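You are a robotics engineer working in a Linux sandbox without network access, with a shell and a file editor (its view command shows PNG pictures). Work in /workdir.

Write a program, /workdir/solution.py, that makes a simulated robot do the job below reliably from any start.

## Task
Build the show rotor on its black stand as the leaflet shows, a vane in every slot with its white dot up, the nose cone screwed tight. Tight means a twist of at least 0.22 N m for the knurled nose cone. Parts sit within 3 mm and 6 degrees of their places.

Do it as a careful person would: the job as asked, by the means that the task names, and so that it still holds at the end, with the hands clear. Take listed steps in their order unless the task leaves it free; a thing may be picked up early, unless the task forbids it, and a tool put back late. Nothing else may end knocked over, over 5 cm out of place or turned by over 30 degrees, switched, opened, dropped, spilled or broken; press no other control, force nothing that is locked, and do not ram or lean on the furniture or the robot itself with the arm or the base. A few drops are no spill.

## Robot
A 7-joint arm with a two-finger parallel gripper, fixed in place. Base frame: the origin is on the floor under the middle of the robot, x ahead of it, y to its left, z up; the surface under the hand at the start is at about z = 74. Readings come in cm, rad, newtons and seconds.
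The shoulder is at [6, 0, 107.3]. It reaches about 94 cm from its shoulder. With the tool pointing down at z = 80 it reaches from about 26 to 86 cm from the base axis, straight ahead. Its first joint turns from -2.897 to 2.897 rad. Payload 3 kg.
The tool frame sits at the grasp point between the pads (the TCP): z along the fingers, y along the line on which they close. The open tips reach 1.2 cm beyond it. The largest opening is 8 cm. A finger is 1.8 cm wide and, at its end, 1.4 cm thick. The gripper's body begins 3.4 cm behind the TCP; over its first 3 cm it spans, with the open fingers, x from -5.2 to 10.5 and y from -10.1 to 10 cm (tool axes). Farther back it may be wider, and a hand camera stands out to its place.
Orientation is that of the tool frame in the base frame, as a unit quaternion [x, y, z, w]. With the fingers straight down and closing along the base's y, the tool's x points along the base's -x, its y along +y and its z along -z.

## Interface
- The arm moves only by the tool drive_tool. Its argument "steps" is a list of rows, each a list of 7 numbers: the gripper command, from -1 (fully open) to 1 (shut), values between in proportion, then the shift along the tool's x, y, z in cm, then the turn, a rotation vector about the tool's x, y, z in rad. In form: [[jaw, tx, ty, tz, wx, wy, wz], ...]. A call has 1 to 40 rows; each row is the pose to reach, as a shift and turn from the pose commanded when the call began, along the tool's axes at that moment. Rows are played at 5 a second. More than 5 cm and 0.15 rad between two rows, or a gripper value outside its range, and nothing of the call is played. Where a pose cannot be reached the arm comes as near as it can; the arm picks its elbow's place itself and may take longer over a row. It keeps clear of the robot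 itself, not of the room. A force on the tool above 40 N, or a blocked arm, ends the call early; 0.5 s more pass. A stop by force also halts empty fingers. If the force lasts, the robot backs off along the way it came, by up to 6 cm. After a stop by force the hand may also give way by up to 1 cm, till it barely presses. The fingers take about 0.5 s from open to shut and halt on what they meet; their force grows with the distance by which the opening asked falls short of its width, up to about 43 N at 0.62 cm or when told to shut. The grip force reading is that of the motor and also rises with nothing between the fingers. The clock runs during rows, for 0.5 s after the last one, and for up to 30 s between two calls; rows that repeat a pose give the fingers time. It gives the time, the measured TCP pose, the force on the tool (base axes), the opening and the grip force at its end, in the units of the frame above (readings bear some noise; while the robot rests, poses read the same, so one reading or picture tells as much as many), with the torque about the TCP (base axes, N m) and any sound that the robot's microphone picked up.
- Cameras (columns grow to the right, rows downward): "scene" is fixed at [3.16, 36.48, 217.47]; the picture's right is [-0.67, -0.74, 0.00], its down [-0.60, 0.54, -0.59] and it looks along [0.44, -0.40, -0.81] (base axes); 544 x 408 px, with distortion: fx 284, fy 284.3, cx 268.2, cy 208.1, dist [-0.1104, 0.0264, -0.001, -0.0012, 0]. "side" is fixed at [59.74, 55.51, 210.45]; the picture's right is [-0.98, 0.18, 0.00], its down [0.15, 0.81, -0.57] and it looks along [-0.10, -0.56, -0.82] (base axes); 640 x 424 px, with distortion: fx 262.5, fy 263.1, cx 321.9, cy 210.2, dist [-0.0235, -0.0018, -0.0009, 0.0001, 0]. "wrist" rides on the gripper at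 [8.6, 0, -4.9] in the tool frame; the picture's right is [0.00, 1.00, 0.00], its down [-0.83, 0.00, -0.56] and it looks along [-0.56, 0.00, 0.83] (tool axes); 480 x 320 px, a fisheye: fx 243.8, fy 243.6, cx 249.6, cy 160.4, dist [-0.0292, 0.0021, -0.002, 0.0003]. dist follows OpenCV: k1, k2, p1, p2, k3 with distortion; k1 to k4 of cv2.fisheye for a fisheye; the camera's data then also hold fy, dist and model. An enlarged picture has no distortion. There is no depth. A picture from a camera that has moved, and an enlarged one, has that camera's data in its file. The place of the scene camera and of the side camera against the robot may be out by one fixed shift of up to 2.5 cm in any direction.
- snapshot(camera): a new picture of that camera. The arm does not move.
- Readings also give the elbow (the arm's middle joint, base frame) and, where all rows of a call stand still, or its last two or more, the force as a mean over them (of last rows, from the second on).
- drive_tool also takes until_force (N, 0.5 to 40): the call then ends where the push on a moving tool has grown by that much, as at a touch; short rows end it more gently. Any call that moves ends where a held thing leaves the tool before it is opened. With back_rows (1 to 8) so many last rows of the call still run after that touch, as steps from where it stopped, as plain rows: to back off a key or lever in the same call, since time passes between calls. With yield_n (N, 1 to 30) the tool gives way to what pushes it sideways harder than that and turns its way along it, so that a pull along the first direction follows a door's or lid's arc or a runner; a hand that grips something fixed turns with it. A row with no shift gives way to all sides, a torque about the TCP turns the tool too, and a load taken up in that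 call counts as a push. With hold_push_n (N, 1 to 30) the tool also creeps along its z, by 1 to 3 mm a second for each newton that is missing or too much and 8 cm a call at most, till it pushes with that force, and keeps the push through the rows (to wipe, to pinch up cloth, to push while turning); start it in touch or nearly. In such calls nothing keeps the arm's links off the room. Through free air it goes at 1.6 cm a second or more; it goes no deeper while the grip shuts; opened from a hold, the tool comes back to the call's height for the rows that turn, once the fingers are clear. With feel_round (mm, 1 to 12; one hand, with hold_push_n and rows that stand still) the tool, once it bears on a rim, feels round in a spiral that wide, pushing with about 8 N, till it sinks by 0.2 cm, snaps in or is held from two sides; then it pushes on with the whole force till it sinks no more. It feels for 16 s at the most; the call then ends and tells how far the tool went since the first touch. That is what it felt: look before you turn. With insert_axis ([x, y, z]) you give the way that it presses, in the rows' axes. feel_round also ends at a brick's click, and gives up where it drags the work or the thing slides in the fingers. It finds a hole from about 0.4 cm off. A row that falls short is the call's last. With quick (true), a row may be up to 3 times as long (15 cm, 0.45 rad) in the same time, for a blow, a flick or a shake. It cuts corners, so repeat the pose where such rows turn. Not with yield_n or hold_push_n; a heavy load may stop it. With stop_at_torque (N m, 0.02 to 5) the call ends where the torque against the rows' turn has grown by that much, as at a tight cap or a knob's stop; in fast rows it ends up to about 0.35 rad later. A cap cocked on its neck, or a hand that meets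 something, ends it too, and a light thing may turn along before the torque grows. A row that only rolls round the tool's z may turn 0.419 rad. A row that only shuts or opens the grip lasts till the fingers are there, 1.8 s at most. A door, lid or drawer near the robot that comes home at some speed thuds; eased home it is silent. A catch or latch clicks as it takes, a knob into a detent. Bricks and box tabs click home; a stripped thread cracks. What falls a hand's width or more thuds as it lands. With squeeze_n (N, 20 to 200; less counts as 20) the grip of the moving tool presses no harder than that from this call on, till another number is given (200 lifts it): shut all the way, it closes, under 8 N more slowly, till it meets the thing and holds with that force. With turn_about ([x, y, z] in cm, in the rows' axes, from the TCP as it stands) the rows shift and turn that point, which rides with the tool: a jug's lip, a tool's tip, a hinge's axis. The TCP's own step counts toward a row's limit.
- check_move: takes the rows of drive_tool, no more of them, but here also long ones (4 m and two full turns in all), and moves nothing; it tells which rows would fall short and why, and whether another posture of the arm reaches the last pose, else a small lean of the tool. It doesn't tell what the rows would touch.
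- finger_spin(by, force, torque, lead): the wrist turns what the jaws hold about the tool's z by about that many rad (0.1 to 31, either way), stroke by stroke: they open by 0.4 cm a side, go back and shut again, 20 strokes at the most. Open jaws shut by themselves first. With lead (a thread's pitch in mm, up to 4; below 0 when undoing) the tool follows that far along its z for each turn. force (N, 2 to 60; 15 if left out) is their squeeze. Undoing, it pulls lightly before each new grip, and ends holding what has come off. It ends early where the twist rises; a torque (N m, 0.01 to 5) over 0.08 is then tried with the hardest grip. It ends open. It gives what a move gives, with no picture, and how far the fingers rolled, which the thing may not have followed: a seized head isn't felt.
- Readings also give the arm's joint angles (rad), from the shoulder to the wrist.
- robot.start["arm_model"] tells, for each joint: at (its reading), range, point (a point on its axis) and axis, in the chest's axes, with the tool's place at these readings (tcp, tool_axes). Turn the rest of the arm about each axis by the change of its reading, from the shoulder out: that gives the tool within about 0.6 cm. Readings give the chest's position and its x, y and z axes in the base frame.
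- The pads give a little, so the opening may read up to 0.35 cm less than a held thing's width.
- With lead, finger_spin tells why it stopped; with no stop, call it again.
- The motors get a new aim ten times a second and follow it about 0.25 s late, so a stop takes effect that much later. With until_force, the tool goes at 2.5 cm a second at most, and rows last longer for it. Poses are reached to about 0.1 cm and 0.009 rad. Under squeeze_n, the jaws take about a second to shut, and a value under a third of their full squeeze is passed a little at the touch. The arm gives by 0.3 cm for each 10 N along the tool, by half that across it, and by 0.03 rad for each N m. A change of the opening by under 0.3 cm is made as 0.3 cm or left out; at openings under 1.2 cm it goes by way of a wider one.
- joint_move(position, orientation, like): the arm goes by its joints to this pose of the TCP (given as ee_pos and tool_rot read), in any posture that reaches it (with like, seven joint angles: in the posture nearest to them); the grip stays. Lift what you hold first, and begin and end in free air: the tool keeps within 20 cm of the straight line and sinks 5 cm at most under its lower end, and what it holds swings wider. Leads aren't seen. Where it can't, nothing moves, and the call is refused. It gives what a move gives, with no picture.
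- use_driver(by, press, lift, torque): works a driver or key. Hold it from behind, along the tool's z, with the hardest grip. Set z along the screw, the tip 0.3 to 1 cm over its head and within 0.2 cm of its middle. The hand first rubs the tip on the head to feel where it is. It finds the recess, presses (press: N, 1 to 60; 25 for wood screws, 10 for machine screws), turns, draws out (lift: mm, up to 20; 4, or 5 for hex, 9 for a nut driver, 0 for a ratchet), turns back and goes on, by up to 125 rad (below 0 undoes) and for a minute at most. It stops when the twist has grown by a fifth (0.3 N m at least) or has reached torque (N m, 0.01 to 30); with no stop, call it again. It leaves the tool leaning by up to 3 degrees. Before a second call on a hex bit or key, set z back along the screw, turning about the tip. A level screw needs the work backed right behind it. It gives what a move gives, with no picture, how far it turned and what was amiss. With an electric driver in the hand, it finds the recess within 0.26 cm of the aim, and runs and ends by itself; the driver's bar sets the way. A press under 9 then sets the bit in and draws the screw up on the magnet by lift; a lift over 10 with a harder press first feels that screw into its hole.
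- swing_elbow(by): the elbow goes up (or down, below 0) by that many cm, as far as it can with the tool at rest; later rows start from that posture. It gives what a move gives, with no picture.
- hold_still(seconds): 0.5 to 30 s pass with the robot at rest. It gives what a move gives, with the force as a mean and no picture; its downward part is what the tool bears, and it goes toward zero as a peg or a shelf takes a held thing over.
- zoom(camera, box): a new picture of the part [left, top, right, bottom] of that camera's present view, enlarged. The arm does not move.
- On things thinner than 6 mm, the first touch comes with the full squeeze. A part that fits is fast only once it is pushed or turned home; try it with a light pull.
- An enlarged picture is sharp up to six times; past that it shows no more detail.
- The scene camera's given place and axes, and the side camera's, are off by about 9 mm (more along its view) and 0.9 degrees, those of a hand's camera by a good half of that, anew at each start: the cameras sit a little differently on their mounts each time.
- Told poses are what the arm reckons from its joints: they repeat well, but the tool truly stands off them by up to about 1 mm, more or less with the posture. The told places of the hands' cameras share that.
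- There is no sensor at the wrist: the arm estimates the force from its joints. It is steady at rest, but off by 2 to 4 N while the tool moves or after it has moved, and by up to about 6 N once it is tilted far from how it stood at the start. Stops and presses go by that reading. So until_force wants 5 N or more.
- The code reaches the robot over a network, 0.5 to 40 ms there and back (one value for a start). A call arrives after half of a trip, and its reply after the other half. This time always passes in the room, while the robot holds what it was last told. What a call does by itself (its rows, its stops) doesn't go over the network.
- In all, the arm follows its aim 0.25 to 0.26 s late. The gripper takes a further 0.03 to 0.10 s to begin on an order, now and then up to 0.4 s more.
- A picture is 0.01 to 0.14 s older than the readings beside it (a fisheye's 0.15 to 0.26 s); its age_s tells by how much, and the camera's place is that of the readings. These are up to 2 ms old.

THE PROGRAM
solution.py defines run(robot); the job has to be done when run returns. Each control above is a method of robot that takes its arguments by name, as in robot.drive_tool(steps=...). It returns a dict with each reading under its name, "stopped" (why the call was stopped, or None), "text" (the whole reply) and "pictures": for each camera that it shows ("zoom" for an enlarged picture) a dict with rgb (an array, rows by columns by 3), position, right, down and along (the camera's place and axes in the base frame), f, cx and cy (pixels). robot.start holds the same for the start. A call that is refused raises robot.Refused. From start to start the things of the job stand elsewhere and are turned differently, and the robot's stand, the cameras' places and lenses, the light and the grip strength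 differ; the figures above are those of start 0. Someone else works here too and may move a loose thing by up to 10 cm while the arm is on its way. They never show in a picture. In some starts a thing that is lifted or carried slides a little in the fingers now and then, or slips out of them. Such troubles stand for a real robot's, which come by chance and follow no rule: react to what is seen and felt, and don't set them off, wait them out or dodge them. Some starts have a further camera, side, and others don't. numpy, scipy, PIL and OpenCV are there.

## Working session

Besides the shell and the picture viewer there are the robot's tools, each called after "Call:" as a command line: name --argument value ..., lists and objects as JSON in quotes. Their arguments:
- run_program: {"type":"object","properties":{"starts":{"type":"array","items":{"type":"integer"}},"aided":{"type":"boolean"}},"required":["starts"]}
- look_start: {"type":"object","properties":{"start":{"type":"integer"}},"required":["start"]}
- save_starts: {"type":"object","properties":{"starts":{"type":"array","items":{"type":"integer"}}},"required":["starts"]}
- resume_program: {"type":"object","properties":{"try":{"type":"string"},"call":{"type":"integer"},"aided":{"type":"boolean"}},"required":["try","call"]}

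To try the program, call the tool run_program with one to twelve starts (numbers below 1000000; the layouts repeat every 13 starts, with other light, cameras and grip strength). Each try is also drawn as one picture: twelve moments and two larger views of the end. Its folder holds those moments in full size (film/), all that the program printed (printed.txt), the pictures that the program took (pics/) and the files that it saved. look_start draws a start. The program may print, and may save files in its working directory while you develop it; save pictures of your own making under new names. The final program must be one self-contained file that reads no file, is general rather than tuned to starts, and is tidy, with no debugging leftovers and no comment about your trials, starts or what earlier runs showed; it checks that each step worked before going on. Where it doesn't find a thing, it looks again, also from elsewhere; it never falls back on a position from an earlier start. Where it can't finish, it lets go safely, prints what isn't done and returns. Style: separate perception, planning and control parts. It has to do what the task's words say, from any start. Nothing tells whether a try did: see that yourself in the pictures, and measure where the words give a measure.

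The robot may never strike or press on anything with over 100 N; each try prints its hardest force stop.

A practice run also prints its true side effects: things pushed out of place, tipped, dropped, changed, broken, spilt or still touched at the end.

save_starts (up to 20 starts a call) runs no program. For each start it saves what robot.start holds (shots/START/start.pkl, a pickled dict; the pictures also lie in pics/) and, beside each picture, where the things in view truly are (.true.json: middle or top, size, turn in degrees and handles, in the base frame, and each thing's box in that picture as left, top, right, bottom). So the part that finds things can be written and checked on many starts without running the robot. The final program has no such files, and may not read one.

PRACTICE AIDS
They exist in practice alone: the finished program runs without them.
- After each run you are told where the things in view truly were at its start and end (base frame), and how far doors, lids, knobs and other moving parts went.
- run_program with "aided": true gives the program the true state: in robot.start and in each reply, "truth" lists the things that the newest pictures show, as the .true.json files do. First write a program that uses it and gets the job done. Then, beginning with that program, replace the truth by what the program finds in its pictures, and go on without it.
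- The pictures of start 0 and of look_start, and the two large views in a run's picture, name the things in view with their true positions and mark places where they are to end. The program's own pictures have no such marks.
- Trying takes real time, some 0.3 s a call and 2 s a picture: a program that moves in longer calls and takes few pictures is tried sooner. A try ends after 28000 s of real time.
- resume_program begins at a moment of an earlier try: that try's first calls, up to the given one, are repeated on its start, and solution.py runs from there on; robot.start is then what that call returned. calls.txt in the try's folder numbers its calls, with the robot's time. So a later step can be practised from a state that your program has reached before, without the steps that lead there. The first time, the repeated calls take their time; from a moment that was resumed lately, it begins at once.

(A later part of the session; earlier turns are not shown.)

```bash
cd /workdir; cut -c1-150 runs/029_start30/dev.txt | grep -v "viewpoint is out\|MOUNTED 1. NO\|flung <"
```

```text
[441]  #0 inspect plate True 55.90 35.12 73.69 -0.2 -0.3 -1.3 sup 0.80
[451]  #1 grip -0.06 -0.03 1.84 0.0 -11.5 -103.1 w 4.78 sup 0.56>0.80(2) z 7.43
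[455] FLUNG at [65.7 24.5] r 8.9 h 13.6
[486] survey #11 p(63,27) c(37,24) l(89,22) h(66,41) h(66,2)
[486]   truth locking plate [63.4 27.2 75. ] tilt 180 yaw -18.0 r 8.5 err 0.3
[486]   no grasp plate 63.22 27.32 75.85 179.8 0.3 0.8
[522]  #12 inspect vane True 59.37 23.68 79.47 0.5 6.5 55.0 sup 0.69
[528]  #13 grip 2.77 -0.00 1.88 -5.1 -14.7 179.3 w 0.43 sup 0.54>0.74(2) z 11.94
[528]  set down
[533]  #14 grip 2.75 -0.00 1.90 -5.2 -14.8 179.4 w 0.43 sup 0.78 z 3.97
[538]   no grasp plate 63.22 27.32 75.85 179.8 0.3 0.8
[543]  #15 inspect vane True 60.68 21.87 79.34 0.9 5.8 17.4 sup 0.69
[550]  #16 grip 3.17 -0.01 1.87 -7.0 -26.5 -179.0 w 0.46 sup 0.48>0.81(2) z 11.93
[550]  set down
[553]  #17 grip 3.17 -0.01 1.88 -7.0 -26.5 -179.0 w 0.44 sup 0.81 z 4.02
[567]  #18 inspect plate True 63.22 27.27 75.94 179.9 0.0 -1.4 sup 0.88
[567]   grasp cost 4.5
[577]   line stopped in row 5: the held thing left the tool; th off [-0.01  0.03 -0.    0.    0.   -0.  ] F [-0.8  1.4  0.3] T [-0.24, -0.06, 0.14] q 
[577] !! #18 the arm did not arrive (stopped in row 5: the held thing left the tool) <pick withdraw expect> 0.88
[618] survey #29 v(44,4) v(43,36) p(63,30) c(37,24) l(89,22) h(66,42) h(66,2)
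[618]   truth locking plate [63.5 29.9 75. ] tilt 180 yaw -48.0 r 10.7 err 0.5
[657]  #30 inspect plate True 63.34 29.98 76.01 179.8 -0.1 1.2 sup 0.88
[657]   grasp cost 4.6
[664]  #31 grip 0.17 -3.08 -0.71 179.2 -30.1 0.8 w 2.5 sup 0.73 z 9.16
[664]  set down
[678]  #32 grip 0.34 -3.07 -0.77 178.9 -32.1 0.7 w 2.47 sup 0.80 z 8.11
[684]   after let go [([52.2, -11.9, 79.3], 62)]
[696]  #33 inspect vane True 39.99 33.85 73.92 -0.2 1.2 37.1 sup 0.70
[701]   line stopped in row 4: the force on the tool changed by off [ 0.41  0.34  2.18 -0.   -0.   -0.  ] F [-0.3 -0.2 -0.6] T [-0.22, -0.08, 0.09] q 
[702] !! #33 the fingers met something <fetch pick descend> 
[814] survey #56 v(43,33) v(44,4) p(67,37) c(36,24) l(89,23) h(66,42) h(66,2)
[814]   truth locking plate [35.9 36.2 75. ] tilt 180 yaw -120.0 r 26.4 err 31.2
[814]   truth rotor vane [43.3 33.3 74.9] tilt 90 yaw 46.0 r 18.8 err 0.2
[850]  #57 inspect plate False 67.14 36.55 73.79 0.0 0.0 -0.5 sup 0.20>0.43(46)
[850] !! #57 the locking plate is not where it was <pick approach inspect> 
[886] survey #69 v(43,33) v(44,4) p(36,36) c(36,24) l(89,23) h(66,42) h(66,2)
[886]   truth locking plate [35.9 36.2 75. ] tilt 180 yaw -120.0 r 26.4 err 0.2
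[886]   truth rotor vane [43.3 33.3 74.9] tilt 90 yaw 46.0 r 18.8 err 0.3
[920]  #70 inspect vane True 40.20 31.40 74.86 90.1 1.8 46.2 sup 0.79
[920]  #71 inspect plate True 35.83 36.03 75.94 179.9 0.1 -2.0 sup 0.79
[920]   grasp cost 8.2
[927]  #72 grip 3.21 0.40 1.40 -16.5 89.0 76.6 w 6.37 sup 0.77 z 8.19
[927]  set down
[929]  #73 grip 3.23 0.56 1.42 -11.9 88.3 79.8 w 6.36 sup 0.76 z 4.78
[942]  #74 inspect vane True 47.33 38.63 75.10 90.5 2.7 60.6 sup 0.75
[942]   grasp cost 4.1
[948]  #75 grip 3.12 0.62 1.25 -0.9 -66.6 -87.5 w 6.36 sup 0.75 z 8.15
[948]  set down
[952]  #76 grip 3.14 0.74 1.28 -1.8 -68.0 -87.6 w 6.36 sup 0.76 z 4.15
[962]  #77 inspect vane True 48.13 38.21 73.94 0.4 1.4 57.4 sup 0.56>0.75(2)
[970]  #78 grip 2.93 0.01 1.61 -5.0 -10.1 179.4 w 0.44 sup 0.71 z 7.20
[973]  #79 grip 2.96 0.03 1.59 -5.2 -10.2 179.7 w 0.44 sup 0.76 z 10.06
[975]  #80 grip 2.95 0.03 1.59 -5.4 -10.3 179.9 w 0.44 sup 0.78 z 7.92
[978]  #81 grip 2.95 0.03 1.58 -5.3 -10.4 179.9 w 0.44 sup 0.77 z 7.66
[978]   lined up: base 0.74 corr [ 0.03 -0.1  -0.13 -0.    0.   -0.  ] q [0.3 0.6 0.  1.8 0.1 0.9 0. ]
[982]  #82 grip 2.99 0.03 1.56 -5.8 -9.7 179.9 w 0.44 sup 0.70 z 5.42
[985]  #83 MOUNTED 10 yes sup 0.70
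[988]  #84 inspect vane True 40.74 4.44 73.93 0.5 1.5 0.2 sup 0.74
[995]  #85 grip 2.84 0.03 1.57 -4.6 -10.8 179.6 w 0.44 sup 0.78 z 7.16
[1000]  #86 grip 2.86 0.03 1.54 -4.6 -10.4 179.6 w 0.44 sup 0.77 z 10.01
[1001]  #87 grip 2.85 0.03 1.56 -4.7 -10.2 179.5 w 0.44 sup 0.79 z 7.91
[1004]  #88 grip 2.85 0.03 1.55 -4.6 -10.3 179.6 w 0.44 sup 0.82 z 7.70
[1004]   lined up: base 0.24 corr [ 0.03 -0.02 -0.17 -0.   -0.   -0.01] q [ 0.4  0.6  0.   1.8 -0.   0.9 -0.4]
[1008]  #89 grip 2.89 0.05 1.50 -4.7 -10.4 180.0 w 0.44 sup 0.69 z 5.42
[1011]  #90 MOUNTED 11 yes sup 0.70
[1017]  #91 inspect plate True 35.77 36.30 76.01 179.9 0.0 -1.0 sup 0.89
[1017]   grasp cost 4.1
[1023]  #92 grip 2.96 -0.62 -0.71 179.5 -33.9 73.2 w 2.46 sup 0.77 z 9.15
[1023]  set down
[1037]  #93 grip 3.00 -0.62 -0.73 179.5 -33.7 72.6 w 2.45 sup 0.78 z 8.04
[1043]   line None off [-0.96 -4.88 -1.09  0.   -0.   -0.  ] F [ 3.  -1.6 -2.3] T [-0.25, -0.36, -0.21] q [ 1.    1.57 -0.08  0.43 -0.53  2.39 -0.28]
[1043]   after let go [([43.0, 38.5, 78.4], 56)]
[1049]  #94 inspect plate False 43.79 39.58 73.83 0.0 0.0 177.2 sup 0.13>0.27(46)
[1049] !! #94 the locking plate is not where it was <pick approach inspect> 
[1087] survey #104 p(41,33) c(37,24) l(89,23) h(66,42) h(66,2)
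[1087]   truth locking plate [40.8 32.9 75. ] tilt 180 yaw 179.0 r 20.5 err 0.3
[1125]  #105 inspect plate True 40.77 32.94 76.01 -180.0 -0.1 -1.9 sup 0.88
[1125]   grasp cost 4.1
[1132]  #106 grip -2.60 1.77 -0.69 -180.0 -34.1 60.1 w 2.47 sup 0.70 z 9.18
[1132]  set down
[1149]  #107 grip -2.84 1.70 -0.87 -173.1 -35.8 59.6 w 2.36 sup 0.29>0.81(3) z 8.39
[1163]  #108 grip -2.84 1.72 -0.87 -173.0 -35.7 59.1 w 2.36 sup 0.79 z 8.22
[1168]   line None off [-4.29 -1.14 -1.43  0.   -0.01 -0.  ] F [ 0.6 -0.4 -0.3] T [-0.24, 0.03, 0.28] q [0.6  1.52 0.07 0.47 0.42 2.32 0.44]
[1168]   after let go [([45.2, 36.7, 78.4], 65)]
```

```bash
cd /workdir && wc -l src/p*.py && cat src/p1*.py src/p2*.py
```

```text
   113 src/p1_geometry.py
   199 src/p2_shapes.py
   271 src/p3_vision.py
   543 src/p4_finding.py
   455 src/p5_planning.py
    94 src/p6_control.py
   475 src/p7_job.py
  2150 total
"""Builds the show rotor: disc onto the stand, ten vanes into the disc, locking plate, nose cone.

Lengths are in cm, angles in rad, poses are 4 x 4 matrices in the base frame. The parts of this file:
geometry, part models, perception (hand camera only), planning, control, and the job itself.
"""
from contextlib import suppress
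from dataclasses import dataclass
from functools import cache, cached_property, partial

import cv2
import numpy as np
from scipy import fft, ndimage
from scipy.optimize import least_squares
from scipy.spatial import cKDTree
from scipy.spatial.transform import Rotation

# ======================================================================================================
# Geometry
# ======================================================================================================

X, Y, Z = np.eye(3)


def unit(v):
    v = np.asarray(v, float)
    return v / np.maximum(np.linalg.norm(v, axis=-1, keepdims=True), 1e-12)


def rotation(vector):
    return Rotation.from_rotvec(vector).as_matrix()


def pose(turn=np.eye(3), place=(0, 0, 0)):
    turn, place = np.asarray(turn, float), np.asarray(place, float)
    result = np.zeros(np.broadcast_shapes(turn.shape[:-2], place.shape[:-1]) + (4, 4))
    result[..., :3, :3], result[..., :3, 3], result[..., 3, 3] = turn, place, 1
    return result


def shift(vector):
    return pose(place=vector)


def spin(axis, angle):
    return pose(rotation(np.multiply.outer(angle, axis)))


def inverse(transform):
    return np.linalg.inv(transform)


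def moved(transform, points):
    """Points (n, 3) under one transform, or under each of a batch."""
    return np.asarray(points, float) @ np.swapaxes(transform[..., :3, :3], -1, -2).copy() + transform[..., None, :3, 3]


def point_of(transform, point):
    return moved(transform, [point])[..., 0, :]


def from_twist(twist):
    return pose(rotation(twist[3:]), twist[:3])


def difference(goal, now):
    """Shift and rotation vector, along the base axes, that take one pose to another."""
    turn = Rotation.from_matrix(goal[..., :3, :3] @ np.swapaxes(now[..., :3, :3], -1, -2)).as_rotvec()
    return np.concatenate([goal[..., :3, 3] - now[..., :3, 3], turn], axis=-1)


def nudged(transform, twist):
    """The pose shifted, and turned about its own origin, along the base axes."""
    return pose(rotation(twist[..., 3:]) @ transform[:3, :3], transform[:3, 3] + twist[..., :3])


def apart(a, b):
    """Distance and angle between two poses."""
    gap = difference(a, b)
    return np.linalg.norm(gap[..., :3], axis=-1), np.linalg.norm(gap[..., 3:], axis=-1)


def between(a, b, fractions):
    return nudged(a, np.outer(fractions, difference(b, a)))


def heading(vector):
    return np.arctan2(vector[..., 1], vector[..., 0])


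def level(angle):
    """The horizontal unit vector at this heading."""
    return np.stack([np.cos(angle), np.sin(angle), np.zeros_like(angle)], axis=-1)


def upright(place, yaw=0.0):
    return shift(place) @ spin(Z, yaw)


def lean_of(transform):
    """Angle between a pose's z axis and the vertical."""
    return np.arccos(np.clip(transform[..., 2, 2], -1, 1))


def fingers_down(yaw, pitch=0.0):
    """Tool pose at the origin with the hand camera on the side `yaw`; a positive pitch raises the camera."""
    return spin(Z, yaw) @ spin(X, np.pi) @ spin(Y, pitch)


def spread(*axes):
    """All combinations of the given values, one flat array for each."""
    return [a.ravel() for a in np.meshgrid(*axes, indexing="ij")]


# ======================================================================================================
# Shapes of the parts and of the hand
# ======================================================================================================


def ring(outline, z):
    return np.column_stack([outline, np.full(len(outline), z)])


def arc(radius, start, end, count):
    return radius * level(np.linspace(start, end, count))[:, :2]


def circle(radius, count=48):
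    return arc(radius, 0, 2 * np.pi, count + 1)[:-1]


def mirrored(half):
    """A counter-clockwise outline from its half at positive y, given in the order of x."""
    half = np.array(half, float)
    return np.vstack([half * [1, -1], half[::-1]])


def inset(outline, distance):
    inward = unit(np.roll(outline, -1, 0) - outline)[:, ::-1] * [-1, 1]
    before = np.roll(inward, 1, 0)
    return outline + distance * (inward + before) / (1 + np.sum(inward * before, axis=1, keepdims=True))


def double_d(radius, flat):
    """A circle with two flats along x."""
    end = arc(radius, -np.arcsin(flat / radius), np.arcsin(flat / radius), 16)
    return np.vstack([end, -end])


def lathe(profile, count=48, centre=(0, 0)):
    return [ring(circle(radius, count) + centre, z) for radius, z in profile]


def prism(outline, bottom, top):
    return [ring(outline, bottom), ring(outline, top)]


def block(low, high):
    corners = [(low[0], low[1]), (high[0], low[1]), (high[0], high[1]), (low[0], high[1])]
    return prism(corners, low[2], high[2])


class Shape:
    """A solid made of lofts. A loft is a stack of counter-clockwise rings with equally many corners."""

    def __init__(self, *lofts, grain=0.25):
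        pieces = zip(*(self._mesh(np.array(loft)) for loft in lofts))
        self.edges, self.sides, self.triangles, self.normals, self.signs = map(np.concatenate, pieces)
        corners = self.edges[:, 0]
        self.middle = (corners.min(axis=0) + corners.max(axis=0)) / 2
        self.radius = np.linalg.norm(corners - self.middle, axis=1).max()
        self.cloud = self.surface(grain)

    @staticmethod
    def _mesh(rings):
        """Edges with the normals of their two sides; triangles with normal and sign (-1 cuts a cap out)."""
        ahead = np.roll(rings, -1, axis=1)
        a, b, c, d = rings[:-1], ahead[:-1], ahead[1:], rings[1:]
        walls = unit(np.cross(c - a, d - b))
        centres = np.broadcast_to(rings[[0, -1]].mean(axis=1, keepdims=True), (2, *rings.shape[1:]))
        fans = np.cross(rings[[0, -1]] - centres, ahead[[0, -1]] - centres)
        facing = np.broadcast_to(unit(fans.sum(axis=1, keepdims=True)), fans.shape)
        caps = facing * np.array([-1, 1])[:, None, None]
        layers = np.concatenate([caps[:1], walls, caps[1:]])

        def rows(*groups):
            return np.concatenate([np.stack(group, axis=2).reshape(-1, len(group), 3) for group in groups])

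        return (rows((a, d), (rings, ahead)), rows((walls, np.roll(walls, 1, axis=1)), (layers[:-1], layers[1:])),
                rows((a, b, c), (a, c, d), (centres, rings[[0, -1]], ahead[[0, -1]])),
                np.concatenate([walls, walls, caps]).reshape(-1, 3),
                np.r_[np.ones(2 * walls[..., 0].size), np.sign(np.sum(fans * facing, axis=2)).ravel()])

    @cache
    def surface(self, grain):
        """Points all over the surface, about `grain` apart."""
        a, b, c = self.triangles.transpose(1, 0, 2)
        counts = (np.linalg.norm(np.cross(b - a, c - a), axis=1) * 2 / grain ** 2).astype(int) + 1
        mix = np.random.default_rng(0).dirichlet([0.7] * 3, counts.sum())
        points = np.vstack([self.edges[:, 0], np.einsum("nk,nkj->nj", mix, np.repeat(self.triangles, counts, 0))])
        return points[np.unique(np.round(points / grain), axis=0, return_index=True)[1]]

    def hides(self, points, eye):
        """Which of the points lie behind this solid; points and eye are in its own frame."""
        rays, axis = unit(points - eye), self.middle - eye
        near = np.linalg.norm(np.cross(rays, axis), axis=1) < self.radius
        front = np.sum((eye - self.triangles[:, 0]) * self.normals, axis=1) > 0
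        corners = self.triangles[front] - eye
        planes = np.cross(np.roll(corners, 1, axis=1), np.roll(corners, 2, axis=1))
        volume = np.sum(corners[:, 0] * planes[:, 0], axis=1)
        planes = (planes * np.sign(volume)[:, None, None]).astype(np.float32)
        u, v, w = rays[near].astype(np.float32) @ planes.transpose(1, 2, 0)
        ray, triangle = np.nonzero((u > 0) & (v > 0) & (w > 0))
        depth = np.abs(volume[triangle]) / (u[ray, triangle] + v[ray, triangle] + w[ray, triangle])
        before = depth < np.linalg.norm(points[near] - eye, axis=1)[ray] - 0.03
        hidden = np.zeros(len(points), bool)
        hidden[near] = np.bincount(ray, self.signs[front][triangle] * before, near.sum()) > 0.5
        return hidden

    def outline(self, eye, gap):
        """Points, `gap` apart, on the contours and creases that the eye sees, and the edges' directions."""
        seen = np.sum((eye - self.edges.mean(axis=1))[:, None] * self.sides, axis=2) > 0
        crease = np.sum(self.sides[:, 0] * self.sides[:, 1], axis=1) < 0.8
        edges = self.edges[(seen[:, 0] != seen[:, 1]) | (seen.any(axis=1) & crease)]
        spans = edges[:, 1] - edges[:, 0]
        lengths = np.linalg.norm(spans, axis=1)
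        ends = np.cumsum(lengths)
        marks = np.arange(gap / 2, ends[-1], gap)
        index = np.searchsorted(ends, marks)
        directions = spans[index] / lengths[index, None]
        points = edges[index, 1] - directions * (ends[index] - marks)[:, None]
        visible = ~self.hides(points, eye)
        return points[visible], directions[visible]


SLOTS = 10
FLANGE_TOP, SHAFT_TOP, STUD_TOP = 5.0, 9.13, 10.53
SLOT_RADIUS, SLOT_FLOOR, DISC_TOP, HUB_TOP = 3.293, 0.3, 2.1, 4.3
PLATFORM_END, VANE_LENGTH, VANE_HEIGHT, DOT = 1.605, 6.41, 2.4, np.array([0.405, 0, 2.4])
PLATE_TOP = 2.05


def stand_shapes():
    """The stand, and those parts of it that show its turn. Origin on the table; the shaft's flats run along x."""
    body = lathe([(6.2, 0), (6.2, 0.85), (6.05, 1), (2, 1), (2, 4.45), (3, 4.45), (3, 4.93), (2.93, FLANGE_TOP)], 64)
    shaft = prism(double_d(0.8, 0.65), FLANGE_TOP, SHAFT_TOP - 0.13) + [ring(double_d(0.67, 0.52), SHAFT_TOP)]
    stud = lathe([(0.398, SHAFT_TOP), (0.398, STUD_TOP - 0.1), (0.3, STUD_TOP)], 20)
    screws = [lathe([(0.475, 1), (0.32, 1.2), (0.18, 1.2)], 16, at) for at in arc(5.04, np.pi / 4, 7 * np.pi / 4, 4)]
    return Shape(body, shaft, stud, *screws), Shape(shaft, *screws)


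def disc_shape():
    """Origin at the bottom; the bore's flats run along x, where a slot is too."""
    pitch, neck = 2 * np.pi / SLOTS, np.arcsin(0.372 / 4.5)
    tooth = np.vstack([[(4.086, -0.372), (SLOT_RADIUS, -0.588), (SLOT_RADIUS, 0.588), (4.086, 0.372)],
                       arc(4.5, neck, pitch - neck, 5)])
    rim = moved(spin(Z, pitch * np.arange(SLOTS)), ring(tooth, 0)).reshape(-1, 3)[:, :2]
    body = prism(rim, SLOT_FLOOR, DISC_TOP - 0.08) + [ring(inset(rim, 0.08), DISC_TOP)]
    hub = moved(spin(Z, -np.pi * 15 / 32), np.vstack(lathe([(1.9, DISC_TOP), (1.9, 4.2), (1.8, HUB_TOP)], 32)))
    bore = [ring(double_d(0.923, 0.777), HUB_TOP)] + prism(double_d(0.823, 0.677), HUB_TOP - 0.1, DISC_TOP + 0.01)
    return Shape(lathe([(4.5, 0), (4.5, SLOT_FLOOR)], 60), body, [*hub.reshape(3, 32, 3), *bore])


def blade_twist(x):
    share = np.clip((x - PLATFORM_END) / (VANE_LENGTH - PLATFORM_END), 0, 1)
    return -0.014 + 0.119 * share + 0.552 * share ** 2


def vane_shape():
    """Origin at the bottom of the root's inner face; x runs along the blade and the dot is on top."""
    root = prism(mirrored([(0, 0.552), (0.718, 0.322), (1.239, 0.322)]), 0, VANE_HEIGHT)
    platform = block((1.239, -0.983, 0), (PLATFORM_END, 0.983, VANE_HEIGHT))
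    chord = np.array([0.003, 0.03, 0.09, 0.18, 0.3, 0.45, 0.6, 0.75, 0.9, 1])[::-1]
    profile = 1.4845 * np.sqrt(chord) + np.polyval([-0.5075, 1.4215, -1.758, -0.63, 0], chord)
    blade = []
    for s in np.linspace(0, 1, 9):
        half, camber = (0.397 - 0.127 * s) * profile + 0.005, 0.62 * chord * (1 - chord) - 0.099
        section = np.column_stack([np.zeros(20), np.r_[camber + half, (camber - half)[::-1]],
                                   2.29 * (0.5 - np.r_[chord, chord[::-1]])])
        x = PLATFORM_END + (VANE_LENGTH - PLATFORM_END) * s
        blade.append(moved(shift((x, 0, 1.19)) @ spin(X, blade_twist(x)), section))
    dot = lathe([(0.281, VANE_HEIGHT), (0.281, VANE_HEIGHT + 0.005)], 16, DOT[:2])
    return Shape(root, platform, blade, dot, grain=0.15)


(STAND, STAND_MARKS), DISC, VANE = stand_shapes(), disc_shape(), vane_shape()
PLATE = Shape(lathe([(0.465, 1.9), (0.465, 1.6), (1.95, 1.6), (1.95, 0.1), (2.05, 0), (4.4, 0), (4.4, 0.34), (4.37, 0.37),
                     (2.4, 0.37), (2.4, 2.01), (2.36, PLATE_TOP), (0.5, PLATE_TOP), (0.465, 2.02), (0.465, 1.63)], 64))
CONE_BODY = lathe([(0.44, 0.6), (0.44, 0), (2.04, 0), (2.04, 1.2)]
                  + [(2 * (1 - s ** 2.17) ** 0.475, 1.24 + 2.96 * s) for s in np.sin(np.linspace(0, 1.48, 12))], 40)
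CONE = Shape(CONE_BODY)
KNURLED_CONE = Shape(CONE_BODY, *(lathe([(0.02, 0.15), (0.02, 1.1)], 3, at) for at in circle(2.07, 16)))
HOLDER = Shape(block((-3.87, -9.2, 0), (3.87, 9.2, 0.38)), block((1.7, -9, 0.38), (3.8, 9, 1.36)), grain=0.35)
LEAFLET = Shape([block((0, -21, 0), (19.4, 21, 0))[0], block((13.1, -21, 26.6), (13.3, 21, 0))[0]], grain=0.8)

# The hand as boxes (low corner, high corner) in the tool frame. The finger is the one at positive y,
# measured from its pad; the gripper's body, a box beside it, camera, bracket and wrist follow.
FINGER_BOXES = np.array([[(-0.9, 0, -0.7), (0.9, 1.45, 1.2)],
                         [(-1.0, 0, -1.6), (1.0, 2.0, -0.7)],
                         [(-1.1, 0, -3.5), (1.1, 2.7, -1.6)]])
BODY_BOXES = np.array([[(-2.1, -10.1, -11), (2.1, 10.1, -3.4)],
                       [(-5.2, -1.6, -9), (-2, 1.6, -4.4)],
                       [(7.7, -1.4, -9), (11.3, 1.4, -4.8)],
                       [(2, -1.4, -11), (8.5, 1.4, -6.8)],
                       [(-4.6, -9.2, -16), (4.6, 4.6, -11)],
                       [(-6, -6, -30), (6, 6, -16)]])


def hand_boxes(width):
    finger = FINGER_BOXES + Y * width / 2
    return np.concatenate([finger, -finger[:, ::-1] * [1, 1, 0] + finger * Z, BODY_BOXES])
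```

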